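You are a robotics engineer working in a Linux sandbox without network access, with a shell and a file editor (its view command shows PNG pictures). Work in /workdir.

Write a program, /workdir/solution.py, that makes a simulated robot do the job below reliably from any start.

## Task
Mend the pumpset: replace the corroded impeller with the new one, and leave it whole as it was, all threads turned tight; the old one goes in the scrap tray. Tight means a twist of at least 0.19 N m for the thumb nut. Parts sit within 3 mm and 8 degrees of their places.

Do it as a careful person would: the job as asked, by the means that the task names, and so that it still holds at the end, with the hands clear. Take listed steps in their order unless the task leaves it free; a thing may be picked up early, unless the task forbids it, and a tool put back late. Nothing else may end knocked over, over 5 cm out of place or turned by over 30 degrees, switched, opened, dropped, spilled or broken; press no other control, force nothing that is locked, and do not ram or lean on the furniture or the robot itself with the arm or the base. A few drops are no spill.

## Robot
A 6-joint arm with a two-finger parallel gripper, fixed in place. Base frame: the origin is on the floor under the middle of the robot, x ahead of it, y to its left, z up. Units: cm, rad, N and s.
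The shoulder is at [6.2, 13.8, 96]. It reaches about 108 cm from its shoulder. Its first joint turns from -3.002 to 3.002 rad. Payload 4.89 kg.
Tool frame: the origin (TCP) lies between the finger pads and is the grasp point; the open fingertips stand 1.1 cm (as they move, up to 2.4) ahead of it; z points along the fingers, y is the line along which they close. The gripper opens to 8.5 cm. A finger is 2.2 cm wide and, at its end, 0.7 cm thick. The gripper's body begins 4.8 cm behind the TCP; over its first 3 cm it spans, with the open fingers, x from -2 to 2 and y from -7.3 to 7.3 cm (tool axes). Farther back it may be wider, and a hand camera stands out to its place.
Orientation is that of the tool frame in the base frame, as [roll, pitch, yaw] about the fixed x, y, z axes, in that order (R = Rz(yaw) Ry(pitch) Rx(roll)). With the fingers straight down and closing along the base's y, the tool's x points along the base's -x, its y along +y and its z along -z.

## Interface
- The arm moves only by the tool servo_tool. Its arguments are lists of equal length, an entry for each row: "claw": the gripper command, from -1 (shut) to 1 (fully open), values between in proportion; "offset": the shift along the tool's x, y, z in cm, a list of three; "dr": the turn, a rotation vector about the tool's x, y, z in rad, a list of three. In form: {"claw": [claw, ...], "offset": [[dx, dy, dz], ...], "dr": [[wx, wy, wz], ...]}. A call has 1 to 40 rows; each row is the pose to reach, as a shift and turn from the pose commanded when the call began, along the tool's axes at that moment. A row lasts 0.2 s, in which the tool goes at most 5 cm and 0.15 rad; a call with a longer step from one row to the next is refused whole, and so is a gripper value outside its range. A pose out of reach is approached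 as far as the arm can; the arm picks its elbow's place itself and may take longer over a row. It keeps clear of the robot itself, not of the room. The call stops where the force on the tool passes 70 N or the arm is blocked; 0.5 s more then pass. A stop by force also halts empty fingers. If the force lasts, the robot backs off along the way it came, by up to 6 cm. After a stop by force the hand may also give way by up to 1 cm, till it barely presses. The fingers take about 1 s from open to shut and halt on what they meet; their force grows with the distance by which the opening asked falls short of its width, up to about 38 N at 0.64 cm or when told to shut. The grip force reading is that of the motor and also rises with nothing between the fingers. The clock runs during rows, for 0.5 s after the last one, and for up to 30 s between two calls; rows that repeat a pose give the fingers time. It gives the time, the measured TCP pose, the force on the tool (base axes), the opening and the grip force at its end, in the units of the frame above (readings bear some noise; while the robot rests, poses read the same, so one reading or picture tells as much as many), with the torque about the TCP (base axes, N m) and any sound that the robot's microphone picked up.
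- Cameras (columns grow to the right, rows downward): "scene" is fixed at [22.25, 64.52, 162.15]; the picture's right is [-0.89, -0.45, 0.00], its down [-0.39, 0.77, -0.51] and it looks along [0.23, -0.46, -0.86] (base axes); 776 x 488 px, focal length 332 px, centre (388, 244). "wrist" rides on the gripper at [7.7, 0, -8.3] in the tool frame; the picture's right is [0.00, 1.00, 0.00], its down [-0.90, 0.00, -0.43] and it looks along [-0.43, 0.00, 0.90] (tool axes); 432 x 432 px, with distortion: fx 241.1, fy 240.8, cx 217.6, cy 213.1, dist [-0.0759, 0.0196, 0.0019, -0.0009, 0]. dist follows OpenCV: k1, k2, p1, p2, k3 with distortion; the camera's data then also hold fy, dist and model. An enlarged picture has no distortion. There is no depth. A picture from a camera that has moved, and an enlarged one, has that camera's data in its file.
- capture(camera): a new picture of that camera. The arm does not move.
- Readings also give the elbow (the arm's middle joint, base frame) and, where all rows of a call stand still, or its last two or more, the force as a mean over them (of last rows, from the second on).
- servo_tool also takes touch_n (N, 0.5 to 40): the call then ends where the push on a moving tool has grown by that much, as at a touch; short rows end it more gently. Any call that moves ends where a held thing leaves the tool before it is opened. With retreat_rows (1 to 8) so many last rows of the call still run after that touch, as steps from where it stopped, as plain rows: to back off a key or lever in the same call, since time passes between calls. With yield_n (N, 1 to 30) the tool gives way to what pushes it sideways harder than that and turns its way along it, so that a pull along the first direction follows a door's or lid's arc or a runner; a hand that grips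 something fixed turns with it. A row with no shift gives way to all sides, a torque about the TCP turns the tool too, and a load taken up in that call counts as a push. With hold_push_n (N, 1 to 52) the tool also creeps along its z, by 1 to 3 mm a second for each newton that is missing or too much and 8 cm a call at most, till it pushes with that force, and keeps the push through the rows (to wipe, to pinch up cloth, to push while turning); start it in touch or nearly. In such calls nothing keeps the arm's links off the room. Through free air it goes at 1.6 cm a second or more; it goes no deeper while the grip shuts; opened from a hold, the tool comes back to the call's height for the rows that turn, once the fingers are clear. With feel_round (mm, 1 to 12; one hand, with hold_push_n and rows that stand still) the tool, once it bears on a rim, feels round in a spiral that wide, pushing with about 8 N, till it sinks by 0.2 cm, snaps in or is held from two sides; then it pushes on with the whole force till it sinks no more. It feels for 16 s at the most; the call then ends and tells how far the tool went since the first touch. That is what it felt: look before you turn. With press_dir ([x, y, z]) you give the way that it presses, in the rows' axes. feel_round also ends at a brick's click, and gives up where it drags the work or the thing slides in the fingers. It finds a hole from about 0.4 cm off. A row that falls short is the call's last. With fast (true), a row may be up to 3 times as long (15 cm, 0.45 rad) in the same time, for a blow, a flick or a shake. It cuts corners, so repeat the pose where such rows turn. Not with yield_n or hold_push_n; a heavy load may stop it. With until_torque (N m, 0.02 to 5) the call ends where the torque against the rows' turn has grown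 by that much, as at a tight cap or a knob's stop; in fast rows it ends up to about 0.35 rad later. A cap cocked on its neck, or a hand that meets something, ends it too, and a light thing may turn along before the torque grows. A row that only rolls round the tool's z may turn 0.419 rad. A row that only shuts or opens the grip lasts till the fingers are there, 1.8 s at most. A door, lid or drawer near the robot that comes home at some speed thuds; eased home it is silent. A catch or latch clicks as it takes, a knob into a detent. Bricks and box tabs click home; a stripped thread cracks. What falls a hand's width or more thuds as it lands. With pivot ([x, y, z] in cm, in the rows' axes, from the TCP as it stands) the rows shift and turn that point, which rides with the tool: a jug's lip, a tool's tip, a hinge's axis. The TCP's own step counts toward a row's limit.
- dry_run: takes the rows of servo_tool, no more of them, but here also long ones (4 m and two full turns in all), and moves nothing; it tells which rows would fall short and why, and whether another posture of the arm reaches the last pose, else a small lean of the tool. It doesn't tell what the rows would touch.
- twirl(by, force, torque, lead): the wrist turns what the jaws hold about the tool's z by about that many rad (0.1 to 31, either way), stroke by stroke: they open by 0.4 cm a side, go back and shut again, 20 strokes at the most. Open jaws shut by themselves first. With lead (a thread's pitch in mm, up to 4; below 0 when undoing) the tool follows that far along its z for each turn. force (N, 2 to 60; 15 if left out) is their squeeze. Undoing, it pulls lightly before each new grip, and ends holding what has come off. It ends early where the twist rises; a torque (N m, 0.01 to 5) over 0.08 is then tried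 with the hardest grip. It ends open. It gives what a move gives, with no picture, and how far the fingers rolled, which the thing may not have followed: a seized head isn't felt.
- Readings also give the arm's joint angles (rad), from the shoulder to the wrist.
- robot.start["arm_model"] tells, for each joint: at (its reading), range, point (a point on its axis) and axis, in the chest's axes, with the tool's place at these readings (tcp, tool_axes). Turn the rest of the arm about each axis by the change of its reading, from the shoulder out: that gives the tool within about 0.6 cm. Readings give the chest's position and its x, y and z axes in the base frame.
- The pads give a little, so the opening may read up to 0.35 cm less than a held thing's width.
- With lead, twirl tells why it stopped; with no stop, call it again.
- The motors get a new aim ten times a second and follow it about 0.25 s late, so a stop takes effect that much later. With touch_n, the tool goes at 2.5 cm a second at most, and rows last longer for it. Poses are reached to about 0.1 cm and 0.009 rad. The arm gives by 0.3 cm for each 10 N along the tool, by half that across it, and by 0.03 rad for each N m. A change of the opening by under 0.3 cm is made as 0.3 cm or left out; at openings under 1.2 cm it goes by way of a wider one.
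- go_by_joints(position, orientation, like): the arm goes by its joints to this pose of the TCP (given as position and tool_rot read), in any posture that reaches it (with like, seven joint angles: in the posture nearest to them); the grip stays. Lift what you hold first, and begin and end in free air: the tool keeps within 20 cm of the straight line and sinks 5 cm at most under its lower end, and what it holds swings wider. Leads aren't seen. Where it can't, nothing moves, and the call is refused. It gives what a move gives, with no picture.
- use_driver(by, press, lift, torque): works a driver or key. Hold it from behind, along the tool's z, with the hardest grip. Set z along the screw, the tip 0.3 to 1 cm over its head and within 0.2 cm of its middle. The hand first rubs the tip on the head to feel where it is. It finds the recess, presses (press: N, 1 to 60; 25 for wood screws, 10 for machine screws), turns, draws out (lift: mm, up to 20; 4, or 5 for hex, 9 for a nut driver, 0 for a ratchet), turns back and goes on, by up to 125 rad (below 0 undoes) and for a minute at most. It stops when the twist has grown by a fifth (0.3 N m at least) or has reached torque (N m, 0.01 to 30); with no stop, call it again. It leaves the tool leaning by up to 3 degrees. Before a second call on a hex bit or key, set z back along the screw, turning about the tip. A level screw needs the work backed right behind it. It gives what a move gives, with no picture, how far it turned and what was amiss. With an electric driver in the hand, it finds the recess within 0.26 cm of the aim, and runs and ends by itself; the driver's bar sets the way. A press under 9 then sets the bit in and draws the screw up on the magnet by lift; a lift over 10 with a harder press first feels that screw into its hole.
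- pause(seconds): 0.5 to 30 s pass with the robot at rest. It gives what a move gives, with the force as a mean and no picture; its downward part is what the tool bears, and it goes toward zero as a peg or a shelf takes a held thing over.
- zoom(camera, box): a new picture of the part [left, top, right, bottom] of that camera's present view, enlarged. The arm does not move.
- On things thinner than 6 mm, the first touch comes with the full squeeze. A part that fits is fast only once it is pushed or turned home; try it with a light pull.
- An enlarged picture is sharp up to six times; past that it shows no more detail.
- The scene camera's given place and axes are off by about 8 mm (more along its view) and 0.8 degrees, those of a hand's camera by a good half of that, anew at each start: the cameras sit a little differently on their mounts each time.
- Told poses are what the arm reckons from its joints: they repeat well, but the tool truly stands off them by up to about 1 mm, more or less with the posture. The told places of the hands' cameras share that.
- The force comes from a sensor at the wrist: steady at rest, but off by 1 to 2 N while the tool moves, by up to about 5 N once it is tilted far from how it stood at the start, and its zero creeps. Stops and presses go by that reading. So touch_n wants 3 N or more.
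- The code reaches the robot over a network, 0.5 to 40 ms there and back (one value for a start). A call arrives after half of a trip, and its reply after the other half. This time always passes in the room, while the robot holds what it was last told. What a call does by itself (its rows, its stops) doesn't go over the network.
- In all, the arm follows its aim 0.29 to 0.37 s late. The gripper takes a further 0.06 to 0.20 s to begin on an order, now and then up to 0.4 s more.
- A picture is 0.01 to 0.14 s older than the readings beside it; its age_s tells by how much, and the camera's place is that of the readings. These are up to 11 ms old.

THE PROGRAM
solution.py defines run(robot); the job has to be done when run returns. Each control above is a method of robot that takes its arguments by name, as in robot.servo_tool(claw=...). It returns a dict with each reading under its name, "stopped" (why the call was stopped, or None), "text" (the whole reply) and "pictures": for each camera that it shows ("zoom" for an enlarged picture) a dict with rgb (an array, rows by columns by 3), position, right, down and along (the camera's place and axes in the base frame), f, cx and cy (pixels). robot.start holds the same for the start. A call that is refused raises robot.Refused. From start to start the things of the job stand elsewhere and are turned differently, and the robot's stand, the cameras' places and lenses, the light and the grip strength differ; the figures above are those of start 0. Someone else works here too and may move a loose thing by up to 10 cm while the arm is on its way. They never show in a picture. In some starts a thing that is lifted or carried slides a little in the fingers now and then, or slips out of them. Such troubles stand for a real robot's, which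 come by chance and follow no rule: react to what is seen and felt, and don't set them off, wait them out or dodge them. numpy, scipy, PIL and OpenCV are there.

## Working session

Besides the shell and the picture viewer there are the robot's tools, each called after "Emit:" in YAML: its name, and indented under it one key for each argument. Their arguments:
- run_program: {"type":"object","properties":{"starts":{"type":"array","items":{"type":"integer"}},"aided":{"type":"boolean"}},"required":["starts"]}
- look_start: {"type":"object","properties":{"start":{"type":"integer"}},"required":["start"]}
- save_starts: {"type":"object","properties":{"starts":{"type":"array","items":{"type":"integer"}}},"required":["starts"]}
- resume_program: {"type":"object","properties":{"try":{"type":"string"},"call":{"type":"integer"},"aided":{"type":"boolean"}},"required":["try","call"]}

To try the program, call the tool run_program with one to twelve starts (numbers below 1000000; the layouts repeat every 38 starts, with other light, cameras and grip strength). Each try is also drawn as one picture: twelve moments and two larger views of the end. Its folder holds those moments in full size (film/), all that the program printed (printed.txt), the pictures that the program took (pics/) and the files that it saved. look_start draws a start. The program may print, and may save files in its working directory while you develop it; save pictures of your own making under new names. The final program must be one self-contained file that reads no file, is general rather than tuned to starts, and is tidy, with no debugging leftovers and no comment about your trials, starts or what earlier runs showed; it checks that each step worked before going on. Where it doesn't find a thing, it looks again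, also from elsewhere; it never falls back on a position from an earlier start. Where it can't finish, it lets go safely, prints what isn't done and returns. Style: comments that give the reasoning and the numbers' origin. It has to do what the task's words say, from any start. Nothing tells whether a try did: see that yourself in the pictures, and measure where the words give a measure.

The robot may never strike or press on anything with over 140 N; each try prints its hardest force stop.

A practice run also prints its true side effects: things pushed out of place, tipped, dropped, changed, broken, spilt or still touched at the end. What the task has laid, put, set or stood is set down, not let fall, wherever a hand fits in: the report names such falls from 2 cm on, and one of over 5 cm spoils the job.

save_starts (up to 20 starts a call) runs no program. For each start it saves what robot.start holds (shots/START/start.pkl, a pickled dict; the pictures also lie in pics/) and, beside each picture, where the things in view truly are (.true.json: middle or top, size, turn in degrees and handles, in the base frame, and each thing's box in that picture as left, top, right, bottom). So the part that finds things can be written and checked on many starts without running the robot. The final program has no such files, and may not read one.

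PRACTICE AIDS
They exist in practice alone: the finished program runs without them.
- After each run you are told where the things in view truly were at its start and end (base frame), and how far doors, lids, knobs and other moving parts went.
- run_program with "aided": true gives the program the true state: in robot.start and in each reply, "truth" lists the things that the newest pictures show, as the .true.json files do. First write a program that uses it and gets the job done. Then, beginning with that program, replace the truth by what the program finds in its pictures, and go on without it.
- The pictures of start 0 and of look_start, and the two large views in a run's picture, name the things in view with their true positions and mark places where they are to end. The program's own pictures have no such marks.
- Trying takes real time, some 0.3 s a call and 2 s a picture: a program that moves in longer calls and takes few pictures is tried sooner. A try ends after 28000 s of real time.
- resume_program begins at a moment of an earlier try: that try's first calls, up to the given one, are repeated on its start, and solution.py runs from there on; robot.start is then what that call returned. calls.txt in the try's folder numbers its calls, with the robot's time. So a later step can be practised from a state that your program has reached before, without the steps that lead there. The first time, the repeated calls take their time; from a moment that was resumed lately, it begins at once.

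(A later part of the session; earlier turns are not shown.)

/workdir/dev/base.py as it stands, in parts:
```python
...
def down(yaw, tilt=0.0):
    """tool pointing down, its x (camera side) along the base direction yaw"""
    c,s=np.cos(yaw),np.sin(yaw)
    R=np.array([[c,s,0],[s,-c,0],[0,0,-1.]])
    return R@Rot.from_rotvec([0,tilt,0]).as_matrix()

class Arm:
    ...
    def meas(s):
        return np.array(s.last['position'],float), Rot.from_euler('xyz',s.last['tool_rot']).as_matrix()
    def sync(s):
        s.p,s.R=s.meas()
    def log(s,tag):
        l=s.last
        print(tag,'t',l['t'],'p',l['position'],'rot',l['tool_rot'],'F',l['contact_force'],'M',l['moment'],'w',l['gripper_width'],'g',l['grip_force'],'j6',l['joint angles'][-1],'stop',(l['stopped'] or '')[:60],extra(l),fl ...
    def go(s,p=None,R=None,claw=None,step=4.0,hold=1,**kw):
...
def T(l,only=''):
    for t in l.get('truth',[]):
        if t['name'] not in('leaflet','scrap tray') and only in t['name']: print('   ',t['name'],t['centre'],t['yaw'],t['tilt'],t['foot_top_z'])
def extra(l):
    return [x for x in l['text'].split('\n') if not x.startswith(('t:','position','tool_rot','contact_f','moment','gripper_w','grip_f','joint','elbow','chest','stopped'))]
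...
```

Emit:
run_program:
  starts: [0,1,2,3,4,5,6,7,8,9,10,11]
  aided: true

```text
start 0: the program ran to its end; ended at 68 s after 41 calls; force stops 0; side effects: sparepump impeller is still touched; picture: runs/010_start0/film.png
truly, at the start (base frame, cm): new impeller middle [59.9, 38.3, 75.2], turned 145.0 degrees; pump cover middle [66.1, 59.1, 91.4], turned -45.0 degrees; thumb nut middle [62.8, 55.7, 92.1], turned -45.0 degrees; thumb nut middle [70.6, 57.9, 92.1], turned -45.0 degrees; thumb nut middle [64.9, 63.6, 92.1], turned -45.0 degrees; scrap tray top [47.3, 78.5, 74.4], turned -45.0 degrees
truly, at the end (base frame, cm): new impeller middle [56.9, 37.6, 95.7], turned 108.0 degrees; pump cover middle [66.1, 59.1, 91.4], turned -45.0 degrees; thumb nut middle [62.8, 55.7, 92.1], turned -45.0 degrees; thumb nut middle [70.6, 57.9, 92.1], turned -45.0 degrees; thumb nut middle [64.9, 63.6, 92.1], turned -45.0 degrees; scrap tray top [47.3, 78.5, 74.4], turned -45.0 degrees
before [59.9 38.3  0. ] [59.9, 38.3, 75.2]
grip t 44.2 p [59.89, 38.34, 77.49] rot [3.14, 0.002, -1.862] F [0.2, 0.2, 1.1] M [-0.04, 0.01, 0.01] w 2.21 g 37.5 j6 -0.866 stop  ['mean force: [0.21, 0.09, 1.0]']
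0 44.2 w 2.21 Fz 1.1 (array([ 0.04, -0.02,  2.29]), 0, [59.9, 38.3, 75.2])  ['mean force: [0.21, 0.09, 1.0]']
up 46.3 w 2.21 Fz -1.8 (array([0.04, 0.01, 2.36]), 0, [59.8, 38.3, 95.7])  []
a 48.3 w 2.21 Fz -1.4 (array([ 0.1 , -0.  ,  2.28]), 0, [42.3, 54.3, 95.7])  []
b 49.9 w 2.21 Fz -1.0 (array([ 0.08, -0.01,  2.28]), 0, [42.3, 54.3, 79.7])  []
b 51.5 w 2.21 Fz -1.6 (array([-0.  , -0.05,  2.3 ]), 0, [42.4, 54.3, 95.7])  []
c 53.7 w 2.21 Fz -1.5 (array([0.1 , 0.01, 2.3 ]), 0, [56.8, 37.6, 95.7])  []
a 55.7 w 2.21 Fz -1.2 (array([0.  , 0.02, 2.3 ]), 0, [42.4, 54.3, 95.7])  []
b 57.4 w 2.21 Fz -0.8 (array([0.06, 0.03, 2.31]), 0, [42.3, 54.3, 79.7])  []
b 59.0 w 2.21 Fz -1.5 (array([0.04, 0.03, 2.31]), 0, [42.3, 54.3, 95.7])  []
c 61.0 w 2.21 Fz -1.8 (array([ 0.08, -0.03,  2.33]), 0, [56.8, 37.6, 95.7])  []
a 63.0 w 2.21 Fz -1.1 (array([ 0.06, -0.03,  2.3 ]), 0, [42.3, 54.3, 95.7])  []
b 64.6 w 2.21 Fz -0.7 (array([ 0.03, -0.1 ,  2.25]), 0, [42.4, 54.3, 79.7])  []
b 66.2 w 2.21 Fz -1.6 (array([ 0.08, -0.02,  2.28]), 0, [42.3, 54.3, 95.8])  []
c 68.2 w 2.21 Fz -1.2 (array([ 0.03, -0.02,  2.26]), 0, [56.9, 37.6, 95.7])  []
end 68.2 w 2.21 Fz -1.2 (array([ 0.03, -0.02,  2.26]), 0, [56.9, 37.6, 95.7])  []

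start 1: the program ran to its end; ended at 68 s after 41 calls; force stops 6, the hardest at 111 N; side effects: none; picture: runs/010_start1/film.png
truly, at the start (base frame, cm): new impeller middle [74.4, 16.2, 75.2], turned 160.0 degrees; pump cover middle [58.5, 20.0, 91.4], turned -90.0 degrees; thumb nut middle [53.8, 20.0, 92.1], turned -90.0 degrees; thumb nut middle [60.9, 15.9, 92.1], turned -90.0 degrees; thumb nut middle [60.8, 24.1, 92.1], turned -90.0 degrees; scrap tray top [59.0, 47.0, 74.4], turned -90.0 degrees
truly, at the end (base frame, cm): new impeller middle [74.4, 16.3, 75.2], turned 161.0 degrees; pump cover middle [58.5, 20.0, 91.4], turned -90.0 degrees; thumb nut middle [53.8, 20.0, 92.1], turned -77.0 degrees; thumb nut middle [60.9, 15.9, 92.1], turned -13.0 degrees; thumb nut middle [60.8, 24.1, 92.1], turned -90.0 degrees; scrap tray top [59.0, 47.0, 74.4], turned -90.0 degrees
t the tool; the commanded pose is now the measured one []
a 49.0 w 0.04 Fz -1.1 (array([ 3.84, -4.06, 16.64]), 0, [74.4, 16.3, 75.2]) stopped in row 6: the force on the tool passed its limit at 94 N (the readings are from after the stop); the commanded pose is now the measured one ['stops so far: 1, the hardest at 94 N']
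b 50.3 w 0.04 Fz -2.4 (array([ 3.23, -3.4 , 17.1 ]), 0, [74.4, 16.3, 75.2]) stopped in row 3: the force on the tool passed its limit at 98 N (the readings are from after the stop); the commanded pose is now the measured one ['stops so far: 2, the hardest at 98 N']
b 51.5 w 0.2 Fz -0.4 (array([ 4.89, -4.83, 19.25]), 0, [74.4, 16.3, 75.2]) stopped in row 3: the force on the tool passed its limit at 111 N (the readings are from after the stop); the commanded pose is now the measured one ['stops so far: 3, the hardest at 111 N']
c 53.0 w 0.0 Fz -2.4 (array([ 5.28, -6.27, 20.67]), 0, [74.4, 16.3, 75.2]) stopped in row 3: the force on the tool passed its limit at 89 N (the readings are from after the stop); the commanded pose is now the measured one ['stops so far: 4, the hardest at 111 N']
a 54.4 w 0.44 Fz 9.0 (array([  2.76, -10.24,  22.76]), 0, [74.4, 16.3, 75.2]) stopped in row 5: the force on the tool passed its limit at 89 N (the readings are from after the stop); the commanded pose is now the measured one ['stops so far: 5, the hardest at 111 N']
b 55.5 w 0.2 Fz 2.4 (array([  4.  , -11.95,  23.93]), 0, [74.4, 16.3, 75.2]) stopped in row 4: the force on the tool passed its limit at 76 N (the readings are from after the stop); the commanded pose is now the measured one ['stops so far: 6, the hardest at 111 N']
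b 57.6 w 0.0 Fz 0.3 (array([ 12.97, -30.32,  32.72]), 0, [74.4, 16.3, 75.2])  ['stops so far: 6, the hardest at 111 N']
c 59.7 w 0.0 Fz 0.9 (array([ -8.79, -28.2 ,  30.51]), 0, [74.4, 16.3, 75.2])  ['stops so far: 6, the hardest at 111 N']
a 63.0 w 0.0 Fz -0.1 (array([-37.41, -15.73,  22.66]), 0, [74.4, 16.3, 75.2])  ['stops so far: 6, the hardest at 111 N']
b 64.7 w 0.0 Fz 1.1 (array([-37.47, -15.71,   6.55]), 0, [74.4, 16.3, 75.2])  ['stops so far: 6, the hardest at 111 N']
b 66.3 w 0.0 Fz -0.1 (array([-37.4 , -15.83,  22.6 ]), 0, [74.4, 16.3, 75.2])  ['stops so far: 6, the hardest at 111 N']
c 68.4 w 0.0 Fz -0.6 (array([-35.36,   6.27,  22.66]), 0, [74.4, 16.3, 75.2])  ['stops so far: 6, the hardest at 111 N']
end 68.4 w 0.0 Fz -0.6 (array([-35.36,   6.27,  22.66]), 0, [74.4, 16.3, 75.2])  ['stops so far: 6, the hardest at 111 N']

start 2: the program ran to its end; ended at 68 s after 41 calls; force stops 0; side effects: sparepump impeller is still touched; picture: runs/010_start2/film.png
truly, at the start (base frame, cm): new impeller middle [52.9, 34.1, 75.2], turned 13.0 degrees; pump cover middle [62.6, 48.5, 91.4], turned -45.0 degrees; thumb nut middle [59.2, 45.1, 92.1], turned -45.0 degrees; thumb nut middle [67.1, 47.2, 92.1], turned -45.0 degrees; thumb nut middle [61.3, 53.0, 92.1], turned -45.0 degrees; scrap tray top [43.8, 67.9, 74.4], turned -45.0 degrees
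truly, at the end (base frame, cm): new impeller middle [51.5, 27.9, 95.6], turned -13.0 degrees; pump cover middle [62.6, 48.5, 91.4], turned -45.0 degrees; thumb nut middle [59.2, 45.1, 92.1], turned -45.0 degrees; thumb nut middle [67.1, 47.2, 92.1], turned -45.0 degrees; thumb nut middle [61.3, 53.0, 92.1], turned -45.0 degrees; scrap tray top [43.8, 67.9, 74.4], turned -45.0 degrees
before [52.9 34.1  0. ] [52.9, 34.1, 75.2]
grip t 44.0 p [52.91, 34.05, 77.55] rot [-3.14, 0.0, -2.162] F [0.6, 0.0, 1.4] M [0.0, 0.03, 0.03] w 2.2 g 39.8 j6 -0.583 stop  ['mean force: [0.07, -0.03, 1.51]']
0 44.0 w 2.2 Fz 1.4 (array([-0.04,  0.04,  2.35]), 0, [52.9, 34.1, 75.2])  ['mean force: [0.07, -0.03, 1.51]']
up 46.0 w 2.2 Fz -1.1 (array([ 0.01, -0.06,  2.36]), 0, [52.9, 34.0, 95.7])  []
a 47.9 w 2.2 Fz -0.6 (array([ 0.  , -0.08,  2.35]), 0, [38.6, 45.8, 95.7])  []
b 49.5 w 2.2 Fz -0.2 (array([ 0.06, -0.03,  2.4 ]), 0, [38.6, 45.8, 79.6])  []
b 51.2 w 2.2 Fz -1.1 (array([ 0.02, -0.03,  2.37]), 0, [38.6, 45.8, 95.7])  []
c 53.3 w 2.2 Fz -0.2 (array([ 0.06, -0.01,  2.39]), 0, [51.5, 27.9, 95.6])  []
a 55.3 w 2.2 Fz -0.4 (array([-0.02, -0.03,  2.4 ]), 0, [38.6, 45.9, 95.6])  []
b 57.0 w 2.2 Fz -0.1 (array([ 0.03, -0.03,  2.31]), 0, [38.6, 45.8, 79.7])  []
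b 58.7 w 2.2 Fz -1.1 (array([ 0.  , -0.02,  2.32]), 0, [38.6, 45.8, 95.7])  []
c 60.7 w 2.2 Fz -0.8 (array([0.02, 0.02, 2.33]), 0, [51.5, 27.9, 95.7])  []
a 62.8 w 2.2 Fz -0.1 (array([-0.04, -0.01,  2.3 ]), 0, [38.6, 45.9, 95.7])  []
b 64.4 w 2.2 Fz -0.1 (array([ 0.05, -0.02,  2.36]), 0, [38.6, 45.8, 79.6])  []
b 66.1 w 2.2 Fz -1.2 (array([ 0.04, -0.02,  2.39]), 0, [38.6, 45.8, 95.6])  []
c 68.2 w 2.2 Fz -0.9 (array([ 0.01, -0.03,  2.37]), 0, [51.5, 27.9, 95.6])  []
end 68.2 w 2.2 Fz -0.9 (array([ 0.01, -0.03,  2.37]), 0, [51.5, 27.9, 95.6])  []

start 3: the program ran to its end; ended at 70 s after 41 calls; force stops 0; side effects: none; picture: runs/010_start3/film.png
truly, at the start (base frame, cm): new impeller middle [66.0, 48.8, 75.2], turned -123.0 degrees; pump cover middle [55.5, 62.6, 91.4], turned -45.0 degrees; thumb nut middle [52.2, 59.3, 92.1], turned -45.0 degrees; thumb nut middle [60.0, 61.4, 92.1], turned -45.0 degrees; thumb nut middle [54.3, 67.1, 92.1], turned -45.0 degrees; scrap tray top [36.8, 82.0, 74.4], turned -45.0 degrees
truly, at the end (base frame, cm): new impeller middle [66.3, 49.0, 75.2], turned -130.0 degrees; pump cover middle [55.5, 62.6, 91.4], turned -45.0 degrees; thumb nut middle [52.2, 59.3, 92.1], turned -45.0 degrees; thumb nut middle [60.0, 61.4, 92.1], turned -45.0 degrees; thumb nut middle [54.3, 67.1, 92.1], turned -45.0 degrees; scrap tray top [36.8, 82.0, 74.4], turned -45.0 degrees
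before [66.  48.8  0. ] [66.0, 48.8, 75.2]
grip t 45.4 p [66.03, 48.75, 77.54] rot [-3.14, 0.002, -0.92] F [-0.1, 0.0, 0.3] M [-0.04, 0.03, -0.01] w 2.2 g 45.8 j6 -1.714 stop  ['mean force: [-0.17, 0.33, 0.55]']
0 45.4 w 2.2 Fz 0.3 (array([-0.05, -0.  ,  2.34]), 0, [66.0, 48.8, 75.2])  ['mean force: [-0.17, 0.33, 0.55]']
up 46.9 w 0.0 Fz -0.4 (array([ 0.05, -0.37, 18.95]), 0, [66.3, 49.0, 75.2]) stopped in row 5: the held thing left the tool; the commanded pose is now the measured one []
a 49.9 w 0.0 Fz 0.0 (array([-20.64, -27.37,  22.88]), 0, [66.3, 49.0, 75.2])  []
b 51.5 w 0.0 Fz 0.2 (array([-20.66, -27.39,   6.86]), 0, [66.3, 49.0, 75.2])  []
b 53.2 w 0.0 Fz -0.1 (array([-20.6 , -27.38,  22.96]), 0, [66.3, 49.0, 75.2])  []
c 55.2 w 0.0 Fz 0.0 (array([-18.69,  -5.4 ,  22.9 ]), 0, [66.3, 49.0, 75.2])  []
a 57.4 w 0.0 Fz 0.0 (array([-20.62, -27.43,  22.91]), 0, [66.3, 49.0, 75.2])  []
b 59.1 w 0.0 Fz 0.4 (array([-20.6 , -27.37,   6.9 ]), 0, [66.3, 49.0, 75.2])  []
b 60.7 w 0.0 Fz -0.3 (array([-20.65, -27.43,  22.89]), 0, [66.3, 49.0, 75.2])  []
c 62.7 w 0.0 Fz 0.1 (array([-18.75,  -5.34,  22.88]), 0, [66.3, 49.0, 75.2])  []
a 64.8 w 0.0 Fz 0.0 (array([-20.66, -27.41,  22.86]), 0, [66.3, 49.0, 75.2])  []
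b 66.4 w 0.0 Fz -0.1 (array([-20.69, -27.39,   6.82]), 0, [66.3, 49.0, 75.2])  []
b 68.1 w 0.0 Fz 0.1 (array([-20.58, -27.37,  22.9 ]), 0, [66.3, 49.0, 75.2])  []
c 70.1 w 0.0 Fz 0.1 (array([-18.68,  -5.32,  22.86]), 0, [66.3, 49.0, 75.2])  []
end 70.1 w 0.0 Fz 0.1 (array([-18.68,  -5.32,  22.86]), 0, [66.3, 49.0, 75.2])  []

start 4: the program ran to its end; ended at 66 s after 41 calls; force stops 0; side effects: sparepump impeller is still touched; picture: runs/010_start4/film.png
truly, at the start (base frame, cm): new impeller middle [43.1, 30.9, 75.2], turned -99.0 degrees; pump cover middle [55.5, 48.4, 91.4], turned -45.0 degrees; thumb nut middle [52.2, 45.1, 92.1], turned -45.0 degrees; thumb nut middle [60.0, 47.2, 92.1], turned -45.0 degrees; thumb nut middle [54.3, 53.0, 92.1], turned -45.0 degrees; scrap tray top [36.8, 67.9, 74.4], turned -45.0 degrees
truly, at the end (base frame, cm): new impeller middle [45.4, 27.3, 95.7], turned -120.0 degrees; pump cover middle [55.5, 48.4, 91.4], turned -45.0 degrees; thumb nut middle [52.2, 45.1, 92.1], turned -45.0 degrees; thumb nut middle [60.0, 47.2, 92.1], turned -45.0 degrees; thumb nut middle [54.3, 53.0, 92.1], turned -45.0 degrees; scrap tray top [36.8, 67.9, 74.4], turned -45.0 degrees
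before [43.1 30.9  0. ] [43.1, 30.9, 75.2]
grip t 42.9 p [43.14, 30.91, 77.48] rot [3.141, -0.002, -2.185] F [0.1, -0.6, 0.1] M [0.09, 0.0, 0.0] w 2.21 g 44.0 j6 -0.543 stop  ['mean force: [0.02, -0.68, 0.21]']
0 42.9 w 2.21 Fz 0.1 (array([0.03, 0.03, 2.28]), 0, [43.1, 30.9, 75.2])  ['mean force: [0.02, -0.68, 0.21]']
up 44.9 w 2.21 Fz -1.4 (array([0.04, 0.01, 2.31]), 0, [43.1, 30.9, 95.7])  []
a 46.7 w 2.21 Fz -1.2 (array([ 0.01, -0.04,  2.31]), 0, [31.6, 44.5, 95.7])  []
b 48.3 w 2.21 Fz -1.2 (array([0.03, 0.05, 2.28]), 0, [31.6, 44.5, 79.7])  []
b 49.9 w 2.21 Fz -2.0 (array([0.02, 0.01, 2.3 ]), 0, [31.6, 44.5, 95.7])  []
c 51.9 w 2.21 Fz -1.8 (array([-0.02,  0.  ,  2.31]), 0, [45.5, 27.3, 95.7])  []
a 53.9 w 2.21 Fz -1.7 (array([ 0.02, -0.01,  2.26]), 0, [31.6, 44.5, 95.7])  []
b 55.5 w 2.21 Fz -1.1 (array([-0.02,  0.01,  2.31]), 0, [31.7, 44.5, 79.7])  []
b 57.1 w 2.21 Fz -1.9 (array([ 0.06, -0.02,  2.28]), 0, [31.6, 44.5, 95.7])  []
c 59.1 w 2.21 Fz -1.5 (array([-0.01,  0.01,  2.34]), 0, [45.5, 27.3, 95.7])  []
a 61.1 w 2.21 Fz -1.6 (array([-0.01, -0.03,  2.32]), 0, [31.6, 44.5, 95.7])  []
b 62.7 w 2.21 Fz -1.2 (array([ 0.09, -0.03,  2.32]), 0, [31.6, 44.5, 79.6])  []
b 64.3 w 2.21 Fz -1.7 (array([ 0.03, -0.01,  2.27]), 0, [31.6, 44.5, 95.7])  []
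c 66.3 w 2.21 Fz -1.7 (array([0.07, 0.06, 2.3 ]), 0, [45.4, 27.3, 95.7])  []
end 66.3 w 2.21 Fz -1.7 (array([0.07, 0.06, 2.3 ]), 0, [45.4, 27.3, 95.7])  []

start 5: the program ran to its end; ended at 72 s after 41 calls; force stops 0; side effects: sparepump impeller is still touched; picture: runs/010_start5/film.png
truly, at the start (base frame, cm): new impeller middle [34.3, 61.6, 75.2], turned -175.0 degrees; pump cover middle [51.9, 59.1, 91.4], turned -45.0 degrees; thumb nut middle [48.6, 55.7, 92.1], turned -45.0 degrees; thumb nut middle [56.5, 57.8, 92.1], turned -45.0 degrees; thumb nut middle [50.7, 63.6, 92.1], turned -45.0 degrees; scrap tray top [33.2, 78.5, 74.4], turned -45.0 degrees
truly, at the end (base frame, cm): new impeller middle [45.2, 36.8, 95.7], turned -124.0 degrees; pump cover middle [51.9, 59.1, 91.4], turned -45.0 degrees; thumb nut middle [48.6, 55.7, 92.1], turned -45.0 degrees; thumb nut middle [56.5, 57.8, 92.1], turned -45.0 degrees; thumb nut middle [50.7, 63.6, 92.1], turned -45.0 degrees; scrap tray top [33.2, 78.5, 74.4], turned -45.0 degrees
before [34.3 61.6  0. ] [34.3, 61.6, 75.2]
grip t 46.3 p [34.33, 61.63, 77.53] rot [-3.14, 0.004, 2.999] F [0.6, 0.1, 0.3] M [-0.05, 0.05, 0.03] w 2.16 g 33.6 j6 1.086 stop  ['mean force: [0.28, 0.1, 0.27]']
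0 46.3 w 2.16 Fz 0.3 (array([ 0.03, -0.03,  2.33]), 0, [34.3, 61.6, 75.2])  ['mean force: [0.28, 0.1, 0.27]']
up 48.4 w 2.16 Fz -1.9 (array([-0.01, -0.01,  2.36]), 0, [34.3, 61.6, 95.7])  []
a 50.7 w 2.16 Fz -2.3 (array([-0.03,  0.06,  2.34]), 0, [28.9, 51.7, 95.7])  []
b 52.5 w 2.16 Fz -1.4 (array([0.01, 0.01, 2.29]), 0, [28.9, 51.7, 79.7])  []
b 54.2 w 2.16 Fz -2.0 (array([-0.01,  0.09,  2.35]), 0, [28.9, 51.7, 95.7])  []
c 56.3 w 2.16 Fz -1.7 (array([0.01, 0.02, 2.27]), 0, [45.2, 36.7, 95.7])  []
a 58.4 w 2.16 Fz -1.4 (array([-0.07,  0.01,  2.33]), 0, [28.9, 51.7, 95.7])  []
b 60.1 w 2.16 Fz -1.3 (array([-0.01, -0.02,  2.36]), 0, [28.9, 51.7, 79.7])  []
b 61.8 w 2.16 Fz -2.3 (array([-0.09,  0.02,  2.34]), 0, [28.9, 51.7, 95.7])  []
c 64.0 w 2.16 Fz -1.6 (array([-0.01,  0.03,  2.32]), 0, [45.2, 36.8, 95.7])  []
a 66.1 w 2.16 Fz -2.0 (array([-0.06, -0.01,  2.29]), 0, [28.9, 51.7, 95.7])  []
b 67.8 w 2.16 Fz -1.4 (array([0.  , 0.04, 2.3 ]), 0, [28.9, 51.7, 79.7])  []
b 69.5 w 2.16 Fz -1.8 (array([-0.03,  0.01,  2.37]), 0, [28.9, 51.7, 95.7])  []
c 71.6 w 2.16 Fz -1.4 (array([-0.03,  0.06,  2.31]), 0, [45.2, 36.8, 95.7])  []
end 71.6 w 2.16 Fz -1.4 (array([-0.03,  0.06,  2.31]), 0, [45.2, 36.8, 95.7])  []

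start 6: the program ran to its end; ended at 33 s after 19 calls; force stops 0; side effects: none; picture: runs/010_start6/film.png
truly, at the start (base frame, cm): new impeller middle [81.6, 51.4, 75.2], turned 75.0 degrees; pump cover middle [66.1, 59.0, 91.4], turned -45.0 degrees; thumb nut middle [62.8, 55.7, 92.1], turned -45.0 degrees; thumb nut middle [70.7, 57.8, 92.1], turned -45.0 degrees; thumb nut middle [64.9, 63.6, 92.1], turned -45.0 degrees; scrap tray top [47.4, 78.5, 74.4], turned -45.0 degrees
truly, at the end (base frame, cm): new impeller middle [81.6, 51.4, 75.2], turned 75.0 degrees; pump cover middle [66.1, 59.0, 91.4], turned -45.0 degrees; thumb nut middle [62.8, 55.7, 92.1], turned -45.0 degrees; thumb nut middle [70.7, 57.8, 92.1], turned -45.0 degrees; thumb nut middle [64.9, 63.6, 92.1], turned -45.0 degrees; scrap tray top [47.4, 78.5, 74.4], turned -45.0 degrees; leaflet middle [97.6, 65.6, 87.3], turned -31.0 degrees; scrap tray middle [47.4, 78.5, 75.2], turned -45.0 degrees

start 7: the program ran to its end; ended at 68 s after 41 calls; force stops 0; side effects: sparepump impeller is still touched; picture: runs/010_start7/film.png
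truly, at the start (base frame, cm): new impeller middle [65.2, 41.5, 75.2], turned -51.0 degrees; pump cover middle [62.6, 62.6, 91.4], turned -45.0 degrees; thumb nut middle [59.3, 59.3, 92.1], turned -45.0 degrees; thumb nut middle [67.1, 61.4, 92.1], turned -45.0 degrees; thumb nut middle [61.4, 67.1, 92.1], turned -45.0 degrees; scrap tray top [43.8, 82.0, 74.4], turned -45.0 degrees
truly, at the end (base frame, cm): new impeller middle [54.7, 40.7, 95.8], turned -109.0 degrees; pump cover middle [62.6, 62.6, 91.4], turned -45.0 degrees; thumb nut middle [59.3, 59.3, 92.1], turned -45.0 degrees; thumb nut middle [67.1, 61.4, 92.1], turned -45.0 degrees; thumb nut middle [61.4, 67.1, 92.1], turned -45.0 degrees; scrap tray top [43.8, 82.0, 74.4], turned -45.0 degrees
before [65.2 41.5  0. ] [65.2, 41.5, 75.2]
grip t 43.8 p [65.22, 41.45, 77.44] rot [3.138, 0.002, -1.449] F [0.4, 0.2, 0.5] M [-0.03, 0.04, 0.0] w 2.16 g 37.9 j6 -1.271 stop  ['mean force: [0.18, 0.05, 0.35]']
0 43.8 w 2.16 Fz 0.5 (array([-0.05,  0.01,  2.24]), 0, [65.2, 41.5, 75.2])  ['mean force: [0.18, 0.05, 0.35]']
up 45.9 w 2.16 Fz -1.5 (array([-0.04, -0.03,  2.25]), 0, [65.2, 41.5, 95.7])  []
a 48.3 w 2.16 Fz -1.2 (array([-0.05,  0.01,  2.25]), 0, [39.2, 56.5, 95.7])  []
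b 49.9 w 2.16 Fz -1.2 (array([-0.08,  0.07,  2.23]), 0, [39.2, 56.5, 79.7])  []
b 51.5 w 2.16 Fz -1.5 (array([-0.04,  0.03,  2.29]), 0, [39.2, 56.5, 95.7])  []
c 53.5 w 2.16 Fz -1.4 (array([-0.09,  0.01,  2.25]), 0, [54.7, 40.7, 95.7])  []
a 55.6 w 2.16 Fz -1.4 (array([-0.03,  0.05,  2.22]), 0, [39.2, 56.5, 95.7])  []
b 57.2 w 2.16 Fz -1.7 (array([-0.06,  0.1 ,  2.29]), 0, [39.2, 56.5, 79.7])  []
b 58.8 w 2.16 Fz -1.6 (array([-0.05,  0.06,  2.27]), 0, [39.2, 56.5, 95.7])  []
c 60.8 w 2.16 Fz -1.5 (array([ 0.  , -0.02,  2.28]), 0, [54.7, 40.6, 95.7])  []
a 62.8 w 2.16 Fz -1.3 (array([-0.07,  0.  ,  2.27]), 0, [39.3, 56.5, 95.7])  []
b 64.5 w 2.16 Fz -1.2 (array([-0.03,  0.02,  2.21]), 0, [39.2, 56.5, 79.7])  []
b 66.1 w 2.16 Fz -1.6 (array([-0.04,  0.03,  2.17]), 0, [39.2, 56.5, 95.8])  []
c 68.1 w 2.16 Fz -1.2 (array([-0.06,  0.03,  2.2 ]), 0, [54.7, 40.7, 95.8])  []
end 68.1 w 2.16 Fz -1.2 (array([-0.06,  0.03,  2.2 ]), 0, [54.7, 40.7, 95.8])  []

start 8: the program ran to its end; ended at 71 s after 41 calls; force stops 0; side effects: none; picture: runs/010_start8/film.png
truly, at the start (base frame, cm): new impeller middle [57.0, 42.9, 75.2], turned 176.0 degrees; pump cover middle [52.0, 59.0, 91.4], turned -45.0 degrees; thumb nut middle [48.6, 55.7, 92.1], turned -45.0 degrees; thumb nut middle [56.5, 57.8, 92.1], turned -45.0 degrees; thumb nut middle [50.8, 63.6, 92.1], turned -45.0 degrees; scrap tray top [33.2, 78.5, 74.4], turned -45.0 degrees
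truly, at the end (base frame, cm): new impeller middle [36.7, 44.5, 75.2], turned 115.0 degrees; pump cover middle [52.0, 59.0, 91.4], turned -45.0 degrees; thumb nut middle [48.6, 55.7, 92.1], turned -45.0 degrees; thumb nut middle [56.5, 57.8, 92.1], turned -45.0 degrees; thumb nut middle [50.8, 63.6, 92.1], turned -45.0 degrees; scrap tray top [33.2, 78.5, 74.4], turned -45.0 degrees
before [57.  42.9  0. ] [57.0, 42.9, 75.2]
grip t 46.0 p [57.02, 42.88, 77.51] rot [-3.138, -0.002, -1.265] F [0.1, 0.2, 0.5] M [-0.02, 0.02, 0.01] w 2.2 g 36.1 j6 -1.379 stop  ['mean force: [-0.19, -0.2, 0.55]']
0 46.0 w 2.2 Fz 0.5 (array([-0.09, -0.1 ,  2.31]), 0, [57.1, 43.0, 75.2])  ['mean force: [-0.19, -0.2, 0.55]']
up 48.1 w 2.2 Fz -2.1 (array([-0.11, -0.02,  2.33]), 0, [57.0, 43.0, 95.7])  []
a 50.9 w 2.2 Fz -1.2 (array([-0.09, -0.01,  2.32]), 0, [29.0, 51.7, 95.7])  []
b 52.6 w 2.2 Fz -1.2 (array([-0.16, -0.04,  2.33]), 0, [29.1, 51.7, 79.7])  []
b 54.3 w 2.2 Fz -2.0 (array([-0.11, -0.03,  2.34]), 0, [29.1, 51.7, 95.7])  []
c 55.9 w 0.0 Fz 0.1 (array([ 0.6 ,  7.38, 22.91]), 0, [36.7, 44.5, 75.2]) stopped in row 5: the held thing left the tool; the commanded pose is now the measured one ['heard: thud']
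a 57.8 w 0.0 Fz -0.6 (array([ -0.95, -10.51,  22.8 ]), 0, [36.7, 44.5, 75.2])  []
b 59.5 w 0.0 Fz -0.5 (array([ -0.87, -10.49,   6.75]), 0, [36.7, 44.5, 75.2])  []
b 61.2 w 0.0 Fz -0.7 (array([ -0.92, -10.49,  22.79]), 0, [36.7, 44.5, 75.2])  []
c 63.3 w 0.0 Fz -0.7 (array([ 0.94, 11.55, 22.79]), 0, [36.7, 44.5, 75.2])  []
a 65.4 w 0.0 Fz 0.1 (array([ -0.94, -10.47,  22.8 ]), 0, [36.7, 44.5, 75.2])  []
b 67.1 w 0.0 Fz 0.3 (array([ -0.91, -10.46,   6.78]), 0, [36.7, 44.5, 75.2])  []
b 68.8 w 0.0 Fz 0.0 (array([ -0.88, -10.45,  22.82]), 0, [36.7, 44.5, 75.2])  []
c 71.0 w 0.0 Fz 0.3 (array([ 0.92, 11.57, 22.8 ]), 0, [36.7, 44.5, 75.2])  []
end 71.0 w 0.0 Fz 0.3 (array([ 0.92, 11.57, 22.8 ]), 0, [36.7, 44.5, 75.2])  []

start 9: the program ran to its end; ended at 33 s after 19 calls; force stops 0; side effects: none; picture: runs/010_start9/film.png
truly, at the start (base frame, cm): new impeller middle [85.7, 38.0, 75.2], turned 9.0 degrees; pump cover middle [66.1, 52.0, 91.4], turned -45.0 degrees; thumb nut middle [62.8, 48.6, 92.1], turned -45.0 degrees; thumb nut middle [70.7, 50.8, 92.1], turned -45.0 degrees; thumb nut middle [64.9, 56.5, 92.1], turned -45.0 degrees; scrap tray top [47.4, 71.4, 74.4], turned -45.0 degrees
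truly, at the end (base frame, cm): new impeller middle [85.7, 38.0, 75.2], turned 9.0 degrees; pump cover middle [66.1, 52.0, 91.4], turned -45.0 degrees; thumb nut middle [62.8, 48.6, 92.1], turned -45.0 degrees; thumb nut middle [70.7, 50.8, 92.1], turned -45.0 degrees; thumb nut middle [64.9, 56.5, 92.1], turned -45.0 degrees; scrap tray top [47.4, 71.4, 74.4], turned -45.0 degrees; scrap tray middle [47.4, 71.4, 75.2], turned -45.0 degrees; leaflet middle [106.8, 41.6, 87.3], turned -47.0 degrees

start 10: the program ran to its end; ended at 68 s after 41 calls; force stops 0; side effects: sparepump impeller is still touched; picture: runs/010_start10/film.png
truly, at the start (base frame, cm): new impeller middle [61.2, 46.1, 75.2], turned -126.0 degrees; pump cover middle [55.5, 62.6, 91.4], turned -45.0 degrees; thumb nut middle [52.2, 59.3, 92.1], turned -45.0 degrees; thumb nut middle [60.0, 61.4, 92.1], turned -45.0 degrees; thumb nut middle [54.3, 67.1, 92.1], turned -45.0 degrees; scrap tray top [36.8, 82.0, 74.4], turned -45.0 degrees
truly, at the end (base frame, cm): new impeller middle [48.8, 40.2, 95.6], turned 167.0 degrees; pump cover middle [55.5, 62.6, 91.4], turned -45.0 degrees; thumb nut middle [52.2, 59.3, 92.1], turned -45.0 degrees; thumb nut middle [60.0, 61.4, 92.1], turned -45.0 degrees; thumb nut middle [54.3, 67.1, 92.1], turned -45.0 degrees; scrap tray top [36.8, 82.0, 74.4], turned -45.0 degrees
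before [61.2 46.1  0. ] [61.2, 46.1, 75.2]
grip t 43.6 p [61.26, 46.12, 77.54] rot [-3.14, -0.002, -1.238] F [-0.5, 0.3, -0.1] M [-0.02, -0.01, 0.0] w 2.16 g 46.8 j6 -1.396 stop  ['mean force: [-0.7, 0.09, -0.39]']
0 43.6 w 2.16 Fz -0.1 (array([ 0.03, -0.03,  2.34]), 0, [61.3, 46.1, 75.2])  ['mean force: [-0.7, 0.09, -0.39]']
up 45.6 w 2.16 Fz -1.7 (array([0.12, 0.02, 2.35]), 0, [61.2, 46.0, 95.7])  []
a 48.2 w 2.16 Fz -2.0 (array([ 0.06, -0.02,  2.38]), 0, [32.5, 55.1, 95.6])  []
b 49.8 w 2.16 Fz -1.7 (array([ 0.07, -0.04,  2.33]), 0, [32.5, 55.1, 79.7])  []
b 51.4 w 2.16 Fz -2.0 (array([ 0.07, -0.04,  2.36]), 0, [32.5, 55.1, 95.7])  []
c 53.4 w 2.16 Fz -2.1 (array([0.09, 0.01, 2.33]), 0, [48.8, 40.2, 95.7])  []
a 55.4 w 2.16 Fz -1.6 (array([0.08, 0.05, 2.4 ]), 0, [32.4, 55.1, 95.6])  []
b 57.0 w 2.16 Fz -1.7 (array([ 0.06, -0.04,  2.42]), 0, [32.5, 55.1, 79.6])  []
b 58.6 w 2.16 Fz -2.1 (array([ 0.04, -0.02,  2.32]), 0, [32.5, 55.1, 95.7])  []
c 60.6 w 2.16 Fz -1.8 (array([0.08, 0.  , 2.37]), 0, [48.8, 40.2, 95.7])  []
a 62.6 w 2.16 Fz -1.8 (array([ 0.12, -0.  ,  2.4 ]), 0, [32.4, 55.1, 95.6])  []
b 64.2 w 2.16 Fz -1.7 (array([-0.  , -0.01,  2.34]), 0, [32.6, 55.2, 79.7])  []
b 65.8 w 2.16 Fz -2.4 (array([ 0.06, -0.03,  2.36]), 0, [32.5, 55.1, 95.7])  []
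c 67.8 w 2.16 Fz -2.2 (array([ 0.11, -0.  ,  2.4 ]), 0, [48.8, 40.2, 95.6])  []
end 67.8 w 2.16 Fz -2.2 (array([ 0.11, -0.  ,  2.4 ]), 0, [48.8, 40.2, 95.6])  []

start 11: the program ran to its end; ended at 71 s after 41 calls; force stops 0; side effects: sparepump impeller is still touched; picture: runs/010_start11/film.png
truly, at the start (base frame, cm): new impeller middle [53.9, 35.0, 75.2], turned -27.0 degrees; pump cover middle [59.0, 59.1, 91.4], turned -45.0 degrees; thumb nut middle [55.7, 55.7, 92.1], turned -45.0 degrees; thumb nut middle [63.6, 57.9, 92.1], turned -45.0 degrees; thumb nut middle [57.8, 63.6, 92.1], turned -45.0 degrees; scrap tray top [40.3, 78.5, 74.4], turned -45.0 degrees
truly, at the end (base frame, cm): new impeller middle [51.0, 37.1, 94.9], turned -63.0 degrees; pump cover middle [59.0, 59.1, 91.4], turned -45.0 degrees; thumb nut middle [55.7, 55.7, 92.1], turned -45.0 degrees; thumb nut middle [63.6, 57.9, 92.1], turned -45.0 degrees; thumb nut middle [57.8, 63.6, 92.1], turned -45.0 degrees; scrap tray top [40.3, 78.5, 74.4], turned -45.0 degrees
before [53.9 35.   0. ] [53.9, 35.0, 75.2]
grip t 45.8 p [53.92, 34.95, 77.53] rot [-3.14, -0.003, -1.782] F [0.3, -0.2, 0.3] M [0.05, 0.1, 0.0] w 2.16 g 41.1 j6 -0.955 stop  ['mean force: [0.24, -0.43, 0.33]']
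0 45.8 w 2.16 Fz 0.3 (array([-0.05,  0.03,  2.33]), 0, [53.9, 35.0, 75.2])  ['mean force: [0.24, -0.43, 0.33]']
up 47.9 w 2.16 Fz -2.0 (array([ 0.04, -0.02,  2.32]), 0, [53.9, 34.9, 95.7])  []
a 50.2 w 2.16 Fz -1.3 (array([-0.05, -0.04,  2.36]), 0, [35.7, 53.1, 95.6])  []
b 51.9 w 2.16 Fz -1.5 (array([-0.05,  0.03,  2.3 ]), 0, [35.7, 53.1, 79.7])  []
b 53.5 w 2.16 Fz -2.2 (array([-0.01,  0.04,  2.3 ]), 0, [35.6, 53.1, 95.7])  []
c 55.6 w 2.16 Fz -1.9 (array([-0.01, -0.05,  3.06]), 0, [51.0, 37.1, 94.9])  []
a 57.7 w 2.16 Fz -1.6 (array([-0.03,  0.04,  3.  ]), 0, [35.6, 53.1, 95.0])  []
b 59.4 w 2.16 Fz -1.6 (array([-0.06,  0.02,  3.04]), 0, [35.7, 53.1, 78.9])  []
b 61.1 w 2.16 Fz -2.0 (array([-0.04,  0.01,  3.08]), 0, [35.7, 53.1, 95.0])  []
c 63.2 w 2.16 Fz -1.7 (array([ 0.01, -0.03,  3.08]), 0, [51.0, 37.1, 94.9])  []
a 65.2 w 2.16 Fz -1.9 (array([ 0.03, -0.03,  3.04]), 0, [35.6, 53.0, 94.9])  []
b 66.9 w 2.16 Fz -1.0 (array([-0.05,  0.02,  3.07]), 0, [35.7, 53.1, 78.9])  []
b 68.6 w 2.16 Fz -2.0 (array([-0.02,  0.01,  3.  ]), 0, [35.7, 53.1, 95.0])  []
c 70.7 w 2.16 Fz -1.3 (array([ 0.01, -0.02,  3.07]), 0, [51.0, 37.1, 94.9])  []
end 70.7 w 2.16 Fz -1.3 (array([ 0.01, -0.02,  3.07]), 0, [51.0, 37.1, 94.9])  []
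```

```bash
cd /workdir; grep -E "^(grip|0|up)" runs/010_start1/printed.txt | cut -c1-200; cat dev/base.py > solution.py; cat >> solution.py <<'E'
import sys
def get(l,name):
    return [t for t in l.get('truth',[]) if t['name']==name]
def run(robot):
    out=sys.stdout; sys.stdout=open('log.txt','w')
    try: run2(robot)
    finally: sys.stdout.close(); sys.stdout=out
def run2(robot):
    a=Arm(robot)
    P=np.array(get(robot.start,'pump cover')[0]['centre']); P[2]=0
    NS=[np.array(t['centre'])*[1,1,0] for t in get(robot.start,'thumb nut')]
    d=P-[6,0,0]; r=np.linalg.norm(d); ang=np.arctan2(d[1],d[0])-np.arcsin(12.8/r)
    e=np.array([np.cos(ang),np.sin(ang),0]); s=np.array([-e[1],e[0],0]); yaw=ang+np.pi
    def cap(name,box=None):
        r=robot.capture(camera='wrist') if box is None else robot.zoom(camera='wrist',box=box)
        pic=list(r['pictures'].values())[0]
        pickle.dump((pic,{k:v for k,v in a.last.items() if k!='pictures'},r.get('truth')),open(f'{name}.pkl','wb'))
        return r
    def roll(ang,dz=0,rate=0.41,claws=(),**kw):
        n=int(np.ceil(abs(ang)/rate)); k=len(claws)
        if k: a.claw=claws[-1]
        a.last=robot.servo_tool(claw=list(claws)+[a.claw]*n,offset=[[0,0,0]]*k+[[0,0,dz*(i+1)/n] for i in range(n)],dr=[[0,0,0]]*k+[[0,0,ang*(i+1)/n] for i in range(n)],**kw)
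        a.p=a.p+a.R[:,2]*dz; a.R=a.R@Rot.from_rotvec([0,0,ang]).as_matrix()
        if a.last['stopped']: a.sync(); a.log('rollstop')
    def rel(tag,name):
        p,R=a.meas(); ts=sorted(get(a.last,name),key=lambda t:np.linalg.norm(np.array(t['centre'])-p)); t=ts[0] if ts else None
        print(tag,a.last['t'],'w',a.last['gripper_width'],t and (np.round(R.T@(np.array(t['centre'])-p),2),t['tilt'],t['centre']),(a.last['stopped'] or '')[:50],extra(a.last),flush=True)
        return a.last['gripper_width']>1
    def carry(name,S,tag):
        cap(tag+'held',[148,180,288,320]); rel('start',name)
        for w in [a.p*[1,1,0]+Z*98,S+Z*98,S+Z*80.5]:
            a.go(w,down(yaw))
            if not rel('carry',name):
                a.go(a.p*[1,1,0]+Z*104,claw=1); a.go(P-e*10+Z*104); r=cap(tag+'lost'); print('LOST'); T(r); return
        cap(tag+'held2',[148,180,288,320])
        a.go(S+Z*76,step=0.3,touch_n=4); rel('set',name); a.go(claw=0.1,hold=2); a.go(S+Z*83,hold=2); cap(tag+'parked',[128,128,308,308]); a.go(S+Z*98)
    for k,N in enumerate(NS):
        a.go(N+Z*98,down(yaw),claw=-0.12); a.go(N+Z*94.2,step=2); roll(2.7)
        for i in range(8):
            roll(-5.4 if i<7 else -2.7,dz=-0.086*(i<7),claws=[-1])
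            if i<7: roll(5.4,claws=[-0.15])
        carry('thumb nut',P-e*(17+0*k)+s*(k-1)*7+s*3,f'n{k}')
    a.go(P+Z*99,claw=0.1,hold=2); cap('nonuts',[108,130,328,350]); a.go(P+Z*93.5); a.go(claw=-1,hold=2)
    carry('pump cover',P-e*28+s*8,'c')
    a.go(P+Z*97,claw=-0.1,hold=2); cap('open',[128,140,308,320]); a.go(P+Z*92.6,step=1); a.go(claw=-1,hold=2)
    for i in range(8):
        a.go(a.p+Z*0.4,step=0.2); a.log('pull')
    tr=get(robot.start,'scrap tray')[0]['top']
    carry('corroded impeller',np.array(tr)*[1,1,0],'o')
    a.go(P+Z*97,claw=1,hold=2); cap('empty',[128,140,308,320]); a.go(P-e*14+Z*110,hold=2); T(cap('end'))
E
```

```text
grip t 45.7 p [74.48, 16.25, 77.55] rot [3.14, 0.002, -0.508] F [1.7, 1.0, 1.0] M [-0.1, 0.19, -0.01] w 2.16 g 45.1 j6 -2.592 stop  ['mean force: [1.41, 1.14, 0.83]']
0 45.7 w 2.16 Fz 1.0 (array([-0.04,  0.08,  2.35]), 0, [74.4, 16.2, 75.2])  ['mean force: [1.41, 1.14, 0.83]']
up 47.0 w 0.0 Fz 0.1 (array([-0.03, -0.07, 14.68]), 0, [74.4, 16.3, 75.2]) stopped in row 4: the held thing left the tool; the commanded pose is now the measured one []
```

Emit:
run_program:
  starts: [1,3,8,11]
  aided: true

```text
start 1: the program ran to its end; ended at 292 s after 124 calls; force stops 0; side effects: none; picture: runs/011_start1/film.png
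truly, at the start (base frame, cm): new impeller middle [74.4, 16.2, 75.2], turned 160.0 degrees; pump cover middle [58.5, 20.0, 91.4], turned -90.0 degrees; thumb nut middle [53.8, 20.0, 92.1], turned -90.0 degrees; thumb nut middle [60.9, 15.9, 92.1], turned -90.0 degrees; thumb nut middle [60.8, 24.1, 92.1], turned -90.0 degrees; scrap tray top [59.0, 47.0, 74.4], turned -90.0 degrees
truly, at the end (base frame, cm): new impeller middle [74.4, 16.2, 75.2], turned 160.0 degrees; pump cover middle [29.7, 24.1, 75.2], turned -90.0 degrees; thumb nut middle [42.1, 13.8, 75.2], turned 65.0 degrees; thumb nut middle [41.3, 20.7, 75.2], turned 69.0 degrees; thumb nut middle [40.3, 27.5, 75.2], turned 77.0 degrees; corroded impeller middle [59.0, 46.8, 75.6], turned -93.0 degrees; scrap tray top [59.0, 47.0, 74.4], turned -90.0 degrees

start 3: the program ran to its end; ended at 288 s after 121 calls; force stops 0; side effects: none; picture: runs/011_start3/film.png
truly, at the start (base frame, cm): new impeller middle [66.0, 48.8, 75.2], turned -123.0 degrees; pump cover middle [55.5, 62.6, 91.4], turned -45.0 degrees; thumb nut middle [52.2, 59.3, 92.1], turned -45.0 degrees; thumb nut middle [60.0, 61.4, 92.1], turned -45.0 degrees; thumb nut middle [54.3, 67.1, 92.1], turned -45.0 degrees; scrap tray top [36.8, 82.0, 74.4], turned -45.0 degrees
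truly, at the end (base frame, cm): new impeller middle [66.0, 48.8, 75.2], turned -123.0 degrees; pump cover middle [29.4, 49.7, 75.2], turned -41.0 degrees; thumb nut middle [45.7, 48.3, 75.2], turned 156.0 degrees; thumb nut middle [40.7, 53.3, 75.2], turned 102.0 degrees; thumb nut middle [36.2, 58.6, 75.2], turned 110.0 degrees; corroded impeller middle [36.6, 82.1, 75.6], turned -45.0 degrees; scrap tray top [36.8, 82.0, 74.4], turned -45.0 degrees

start 8: the program ran to its end; ended at 295 s after 124 calls; force stops 0; side effects: none; picture: runs/011_start8/film.png
truly, at the start (base frame, cm): new impeller middle [57.0, 42.9, 75.2], turned 176.0 degrees; pump cover middle [52.0, 59.0, 91.4], turned -45.0 degrees; thumb nut middle [48.6, 55.7, 92.1], turned -45.0 degrees; thumb nut middle [56.5, 57.8, 92.1], turned -45.0 degrees; thumb nut middle [50.8, 63.6, 92.1], turned -45.0 degrees; scrap tray top [33.2, 78.5, 74.4], turned -45.0 degrees
truly, at the end (base frame, cm): new impeller middle [57.0, 42.9, 75.2], turned 176.0 degrees; pump cover middle [25.9, 46.1, 75.2], turned -45.0 degrees; thumb nut middle [42.1, 44.6, 75.2], turned 115.0 degrees; thumb nut middle [37.4, 49.8, 75.2], turned 117.0 degrees; thumb nut middle [32.8, 55.1, 75.2], turned 119.0 degrees; corroded impeller middle [33.2, 78.5, 75.6], turned -45.0 degrees; scrap tray top [33.2, 78.5, 74.4], turned -45.0 degrees

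start 11: the program ran to its end; ended at 294 s after 124 calls; force stops 0; side effects: none; picture: runs/011_start11/film.png
truly, at the start (base frame, cm): new impeller middle [53.9, 35.0, 75.2], turned -27.0 degrees; pump cover middle [59.0, 59.1, 91.4], turned -45.0 degrees; thumb nut middle [55.7, 55.7, 92.1], turned -45.0 degrees; thumb nut middle [63.6, 57.9, 92.1], turned -45.0 degrees; thumb nut middle [57.8, 63.6, 92.1], turned -45.0 degrees; scrap tray top [40.3, 78.5, 74.4], turned -45.0 degrees
truly, at the end (base frame, cm): new impeller middle [53.9, 35.0, 75.2], turned -27.0 degrees; pump cover middle [32.1, 47.8, 75.2], turned -45.0 degrees; thumb nut middle [48.3, 45.3, 75.2], turned 114.0 degrees; thumb nut middle [44.0, 50.7, 75.2], turned 114.0 degrees; thumb nut middle [39.4, 56.1, 75.2], turned 118.0 degrees; corroded impeller middle [40.4, 78.5, 75.6], turned -45.0 degrees; scrap tray top [40.3, 78.5, 74.4], turned -45.0 degrees
```

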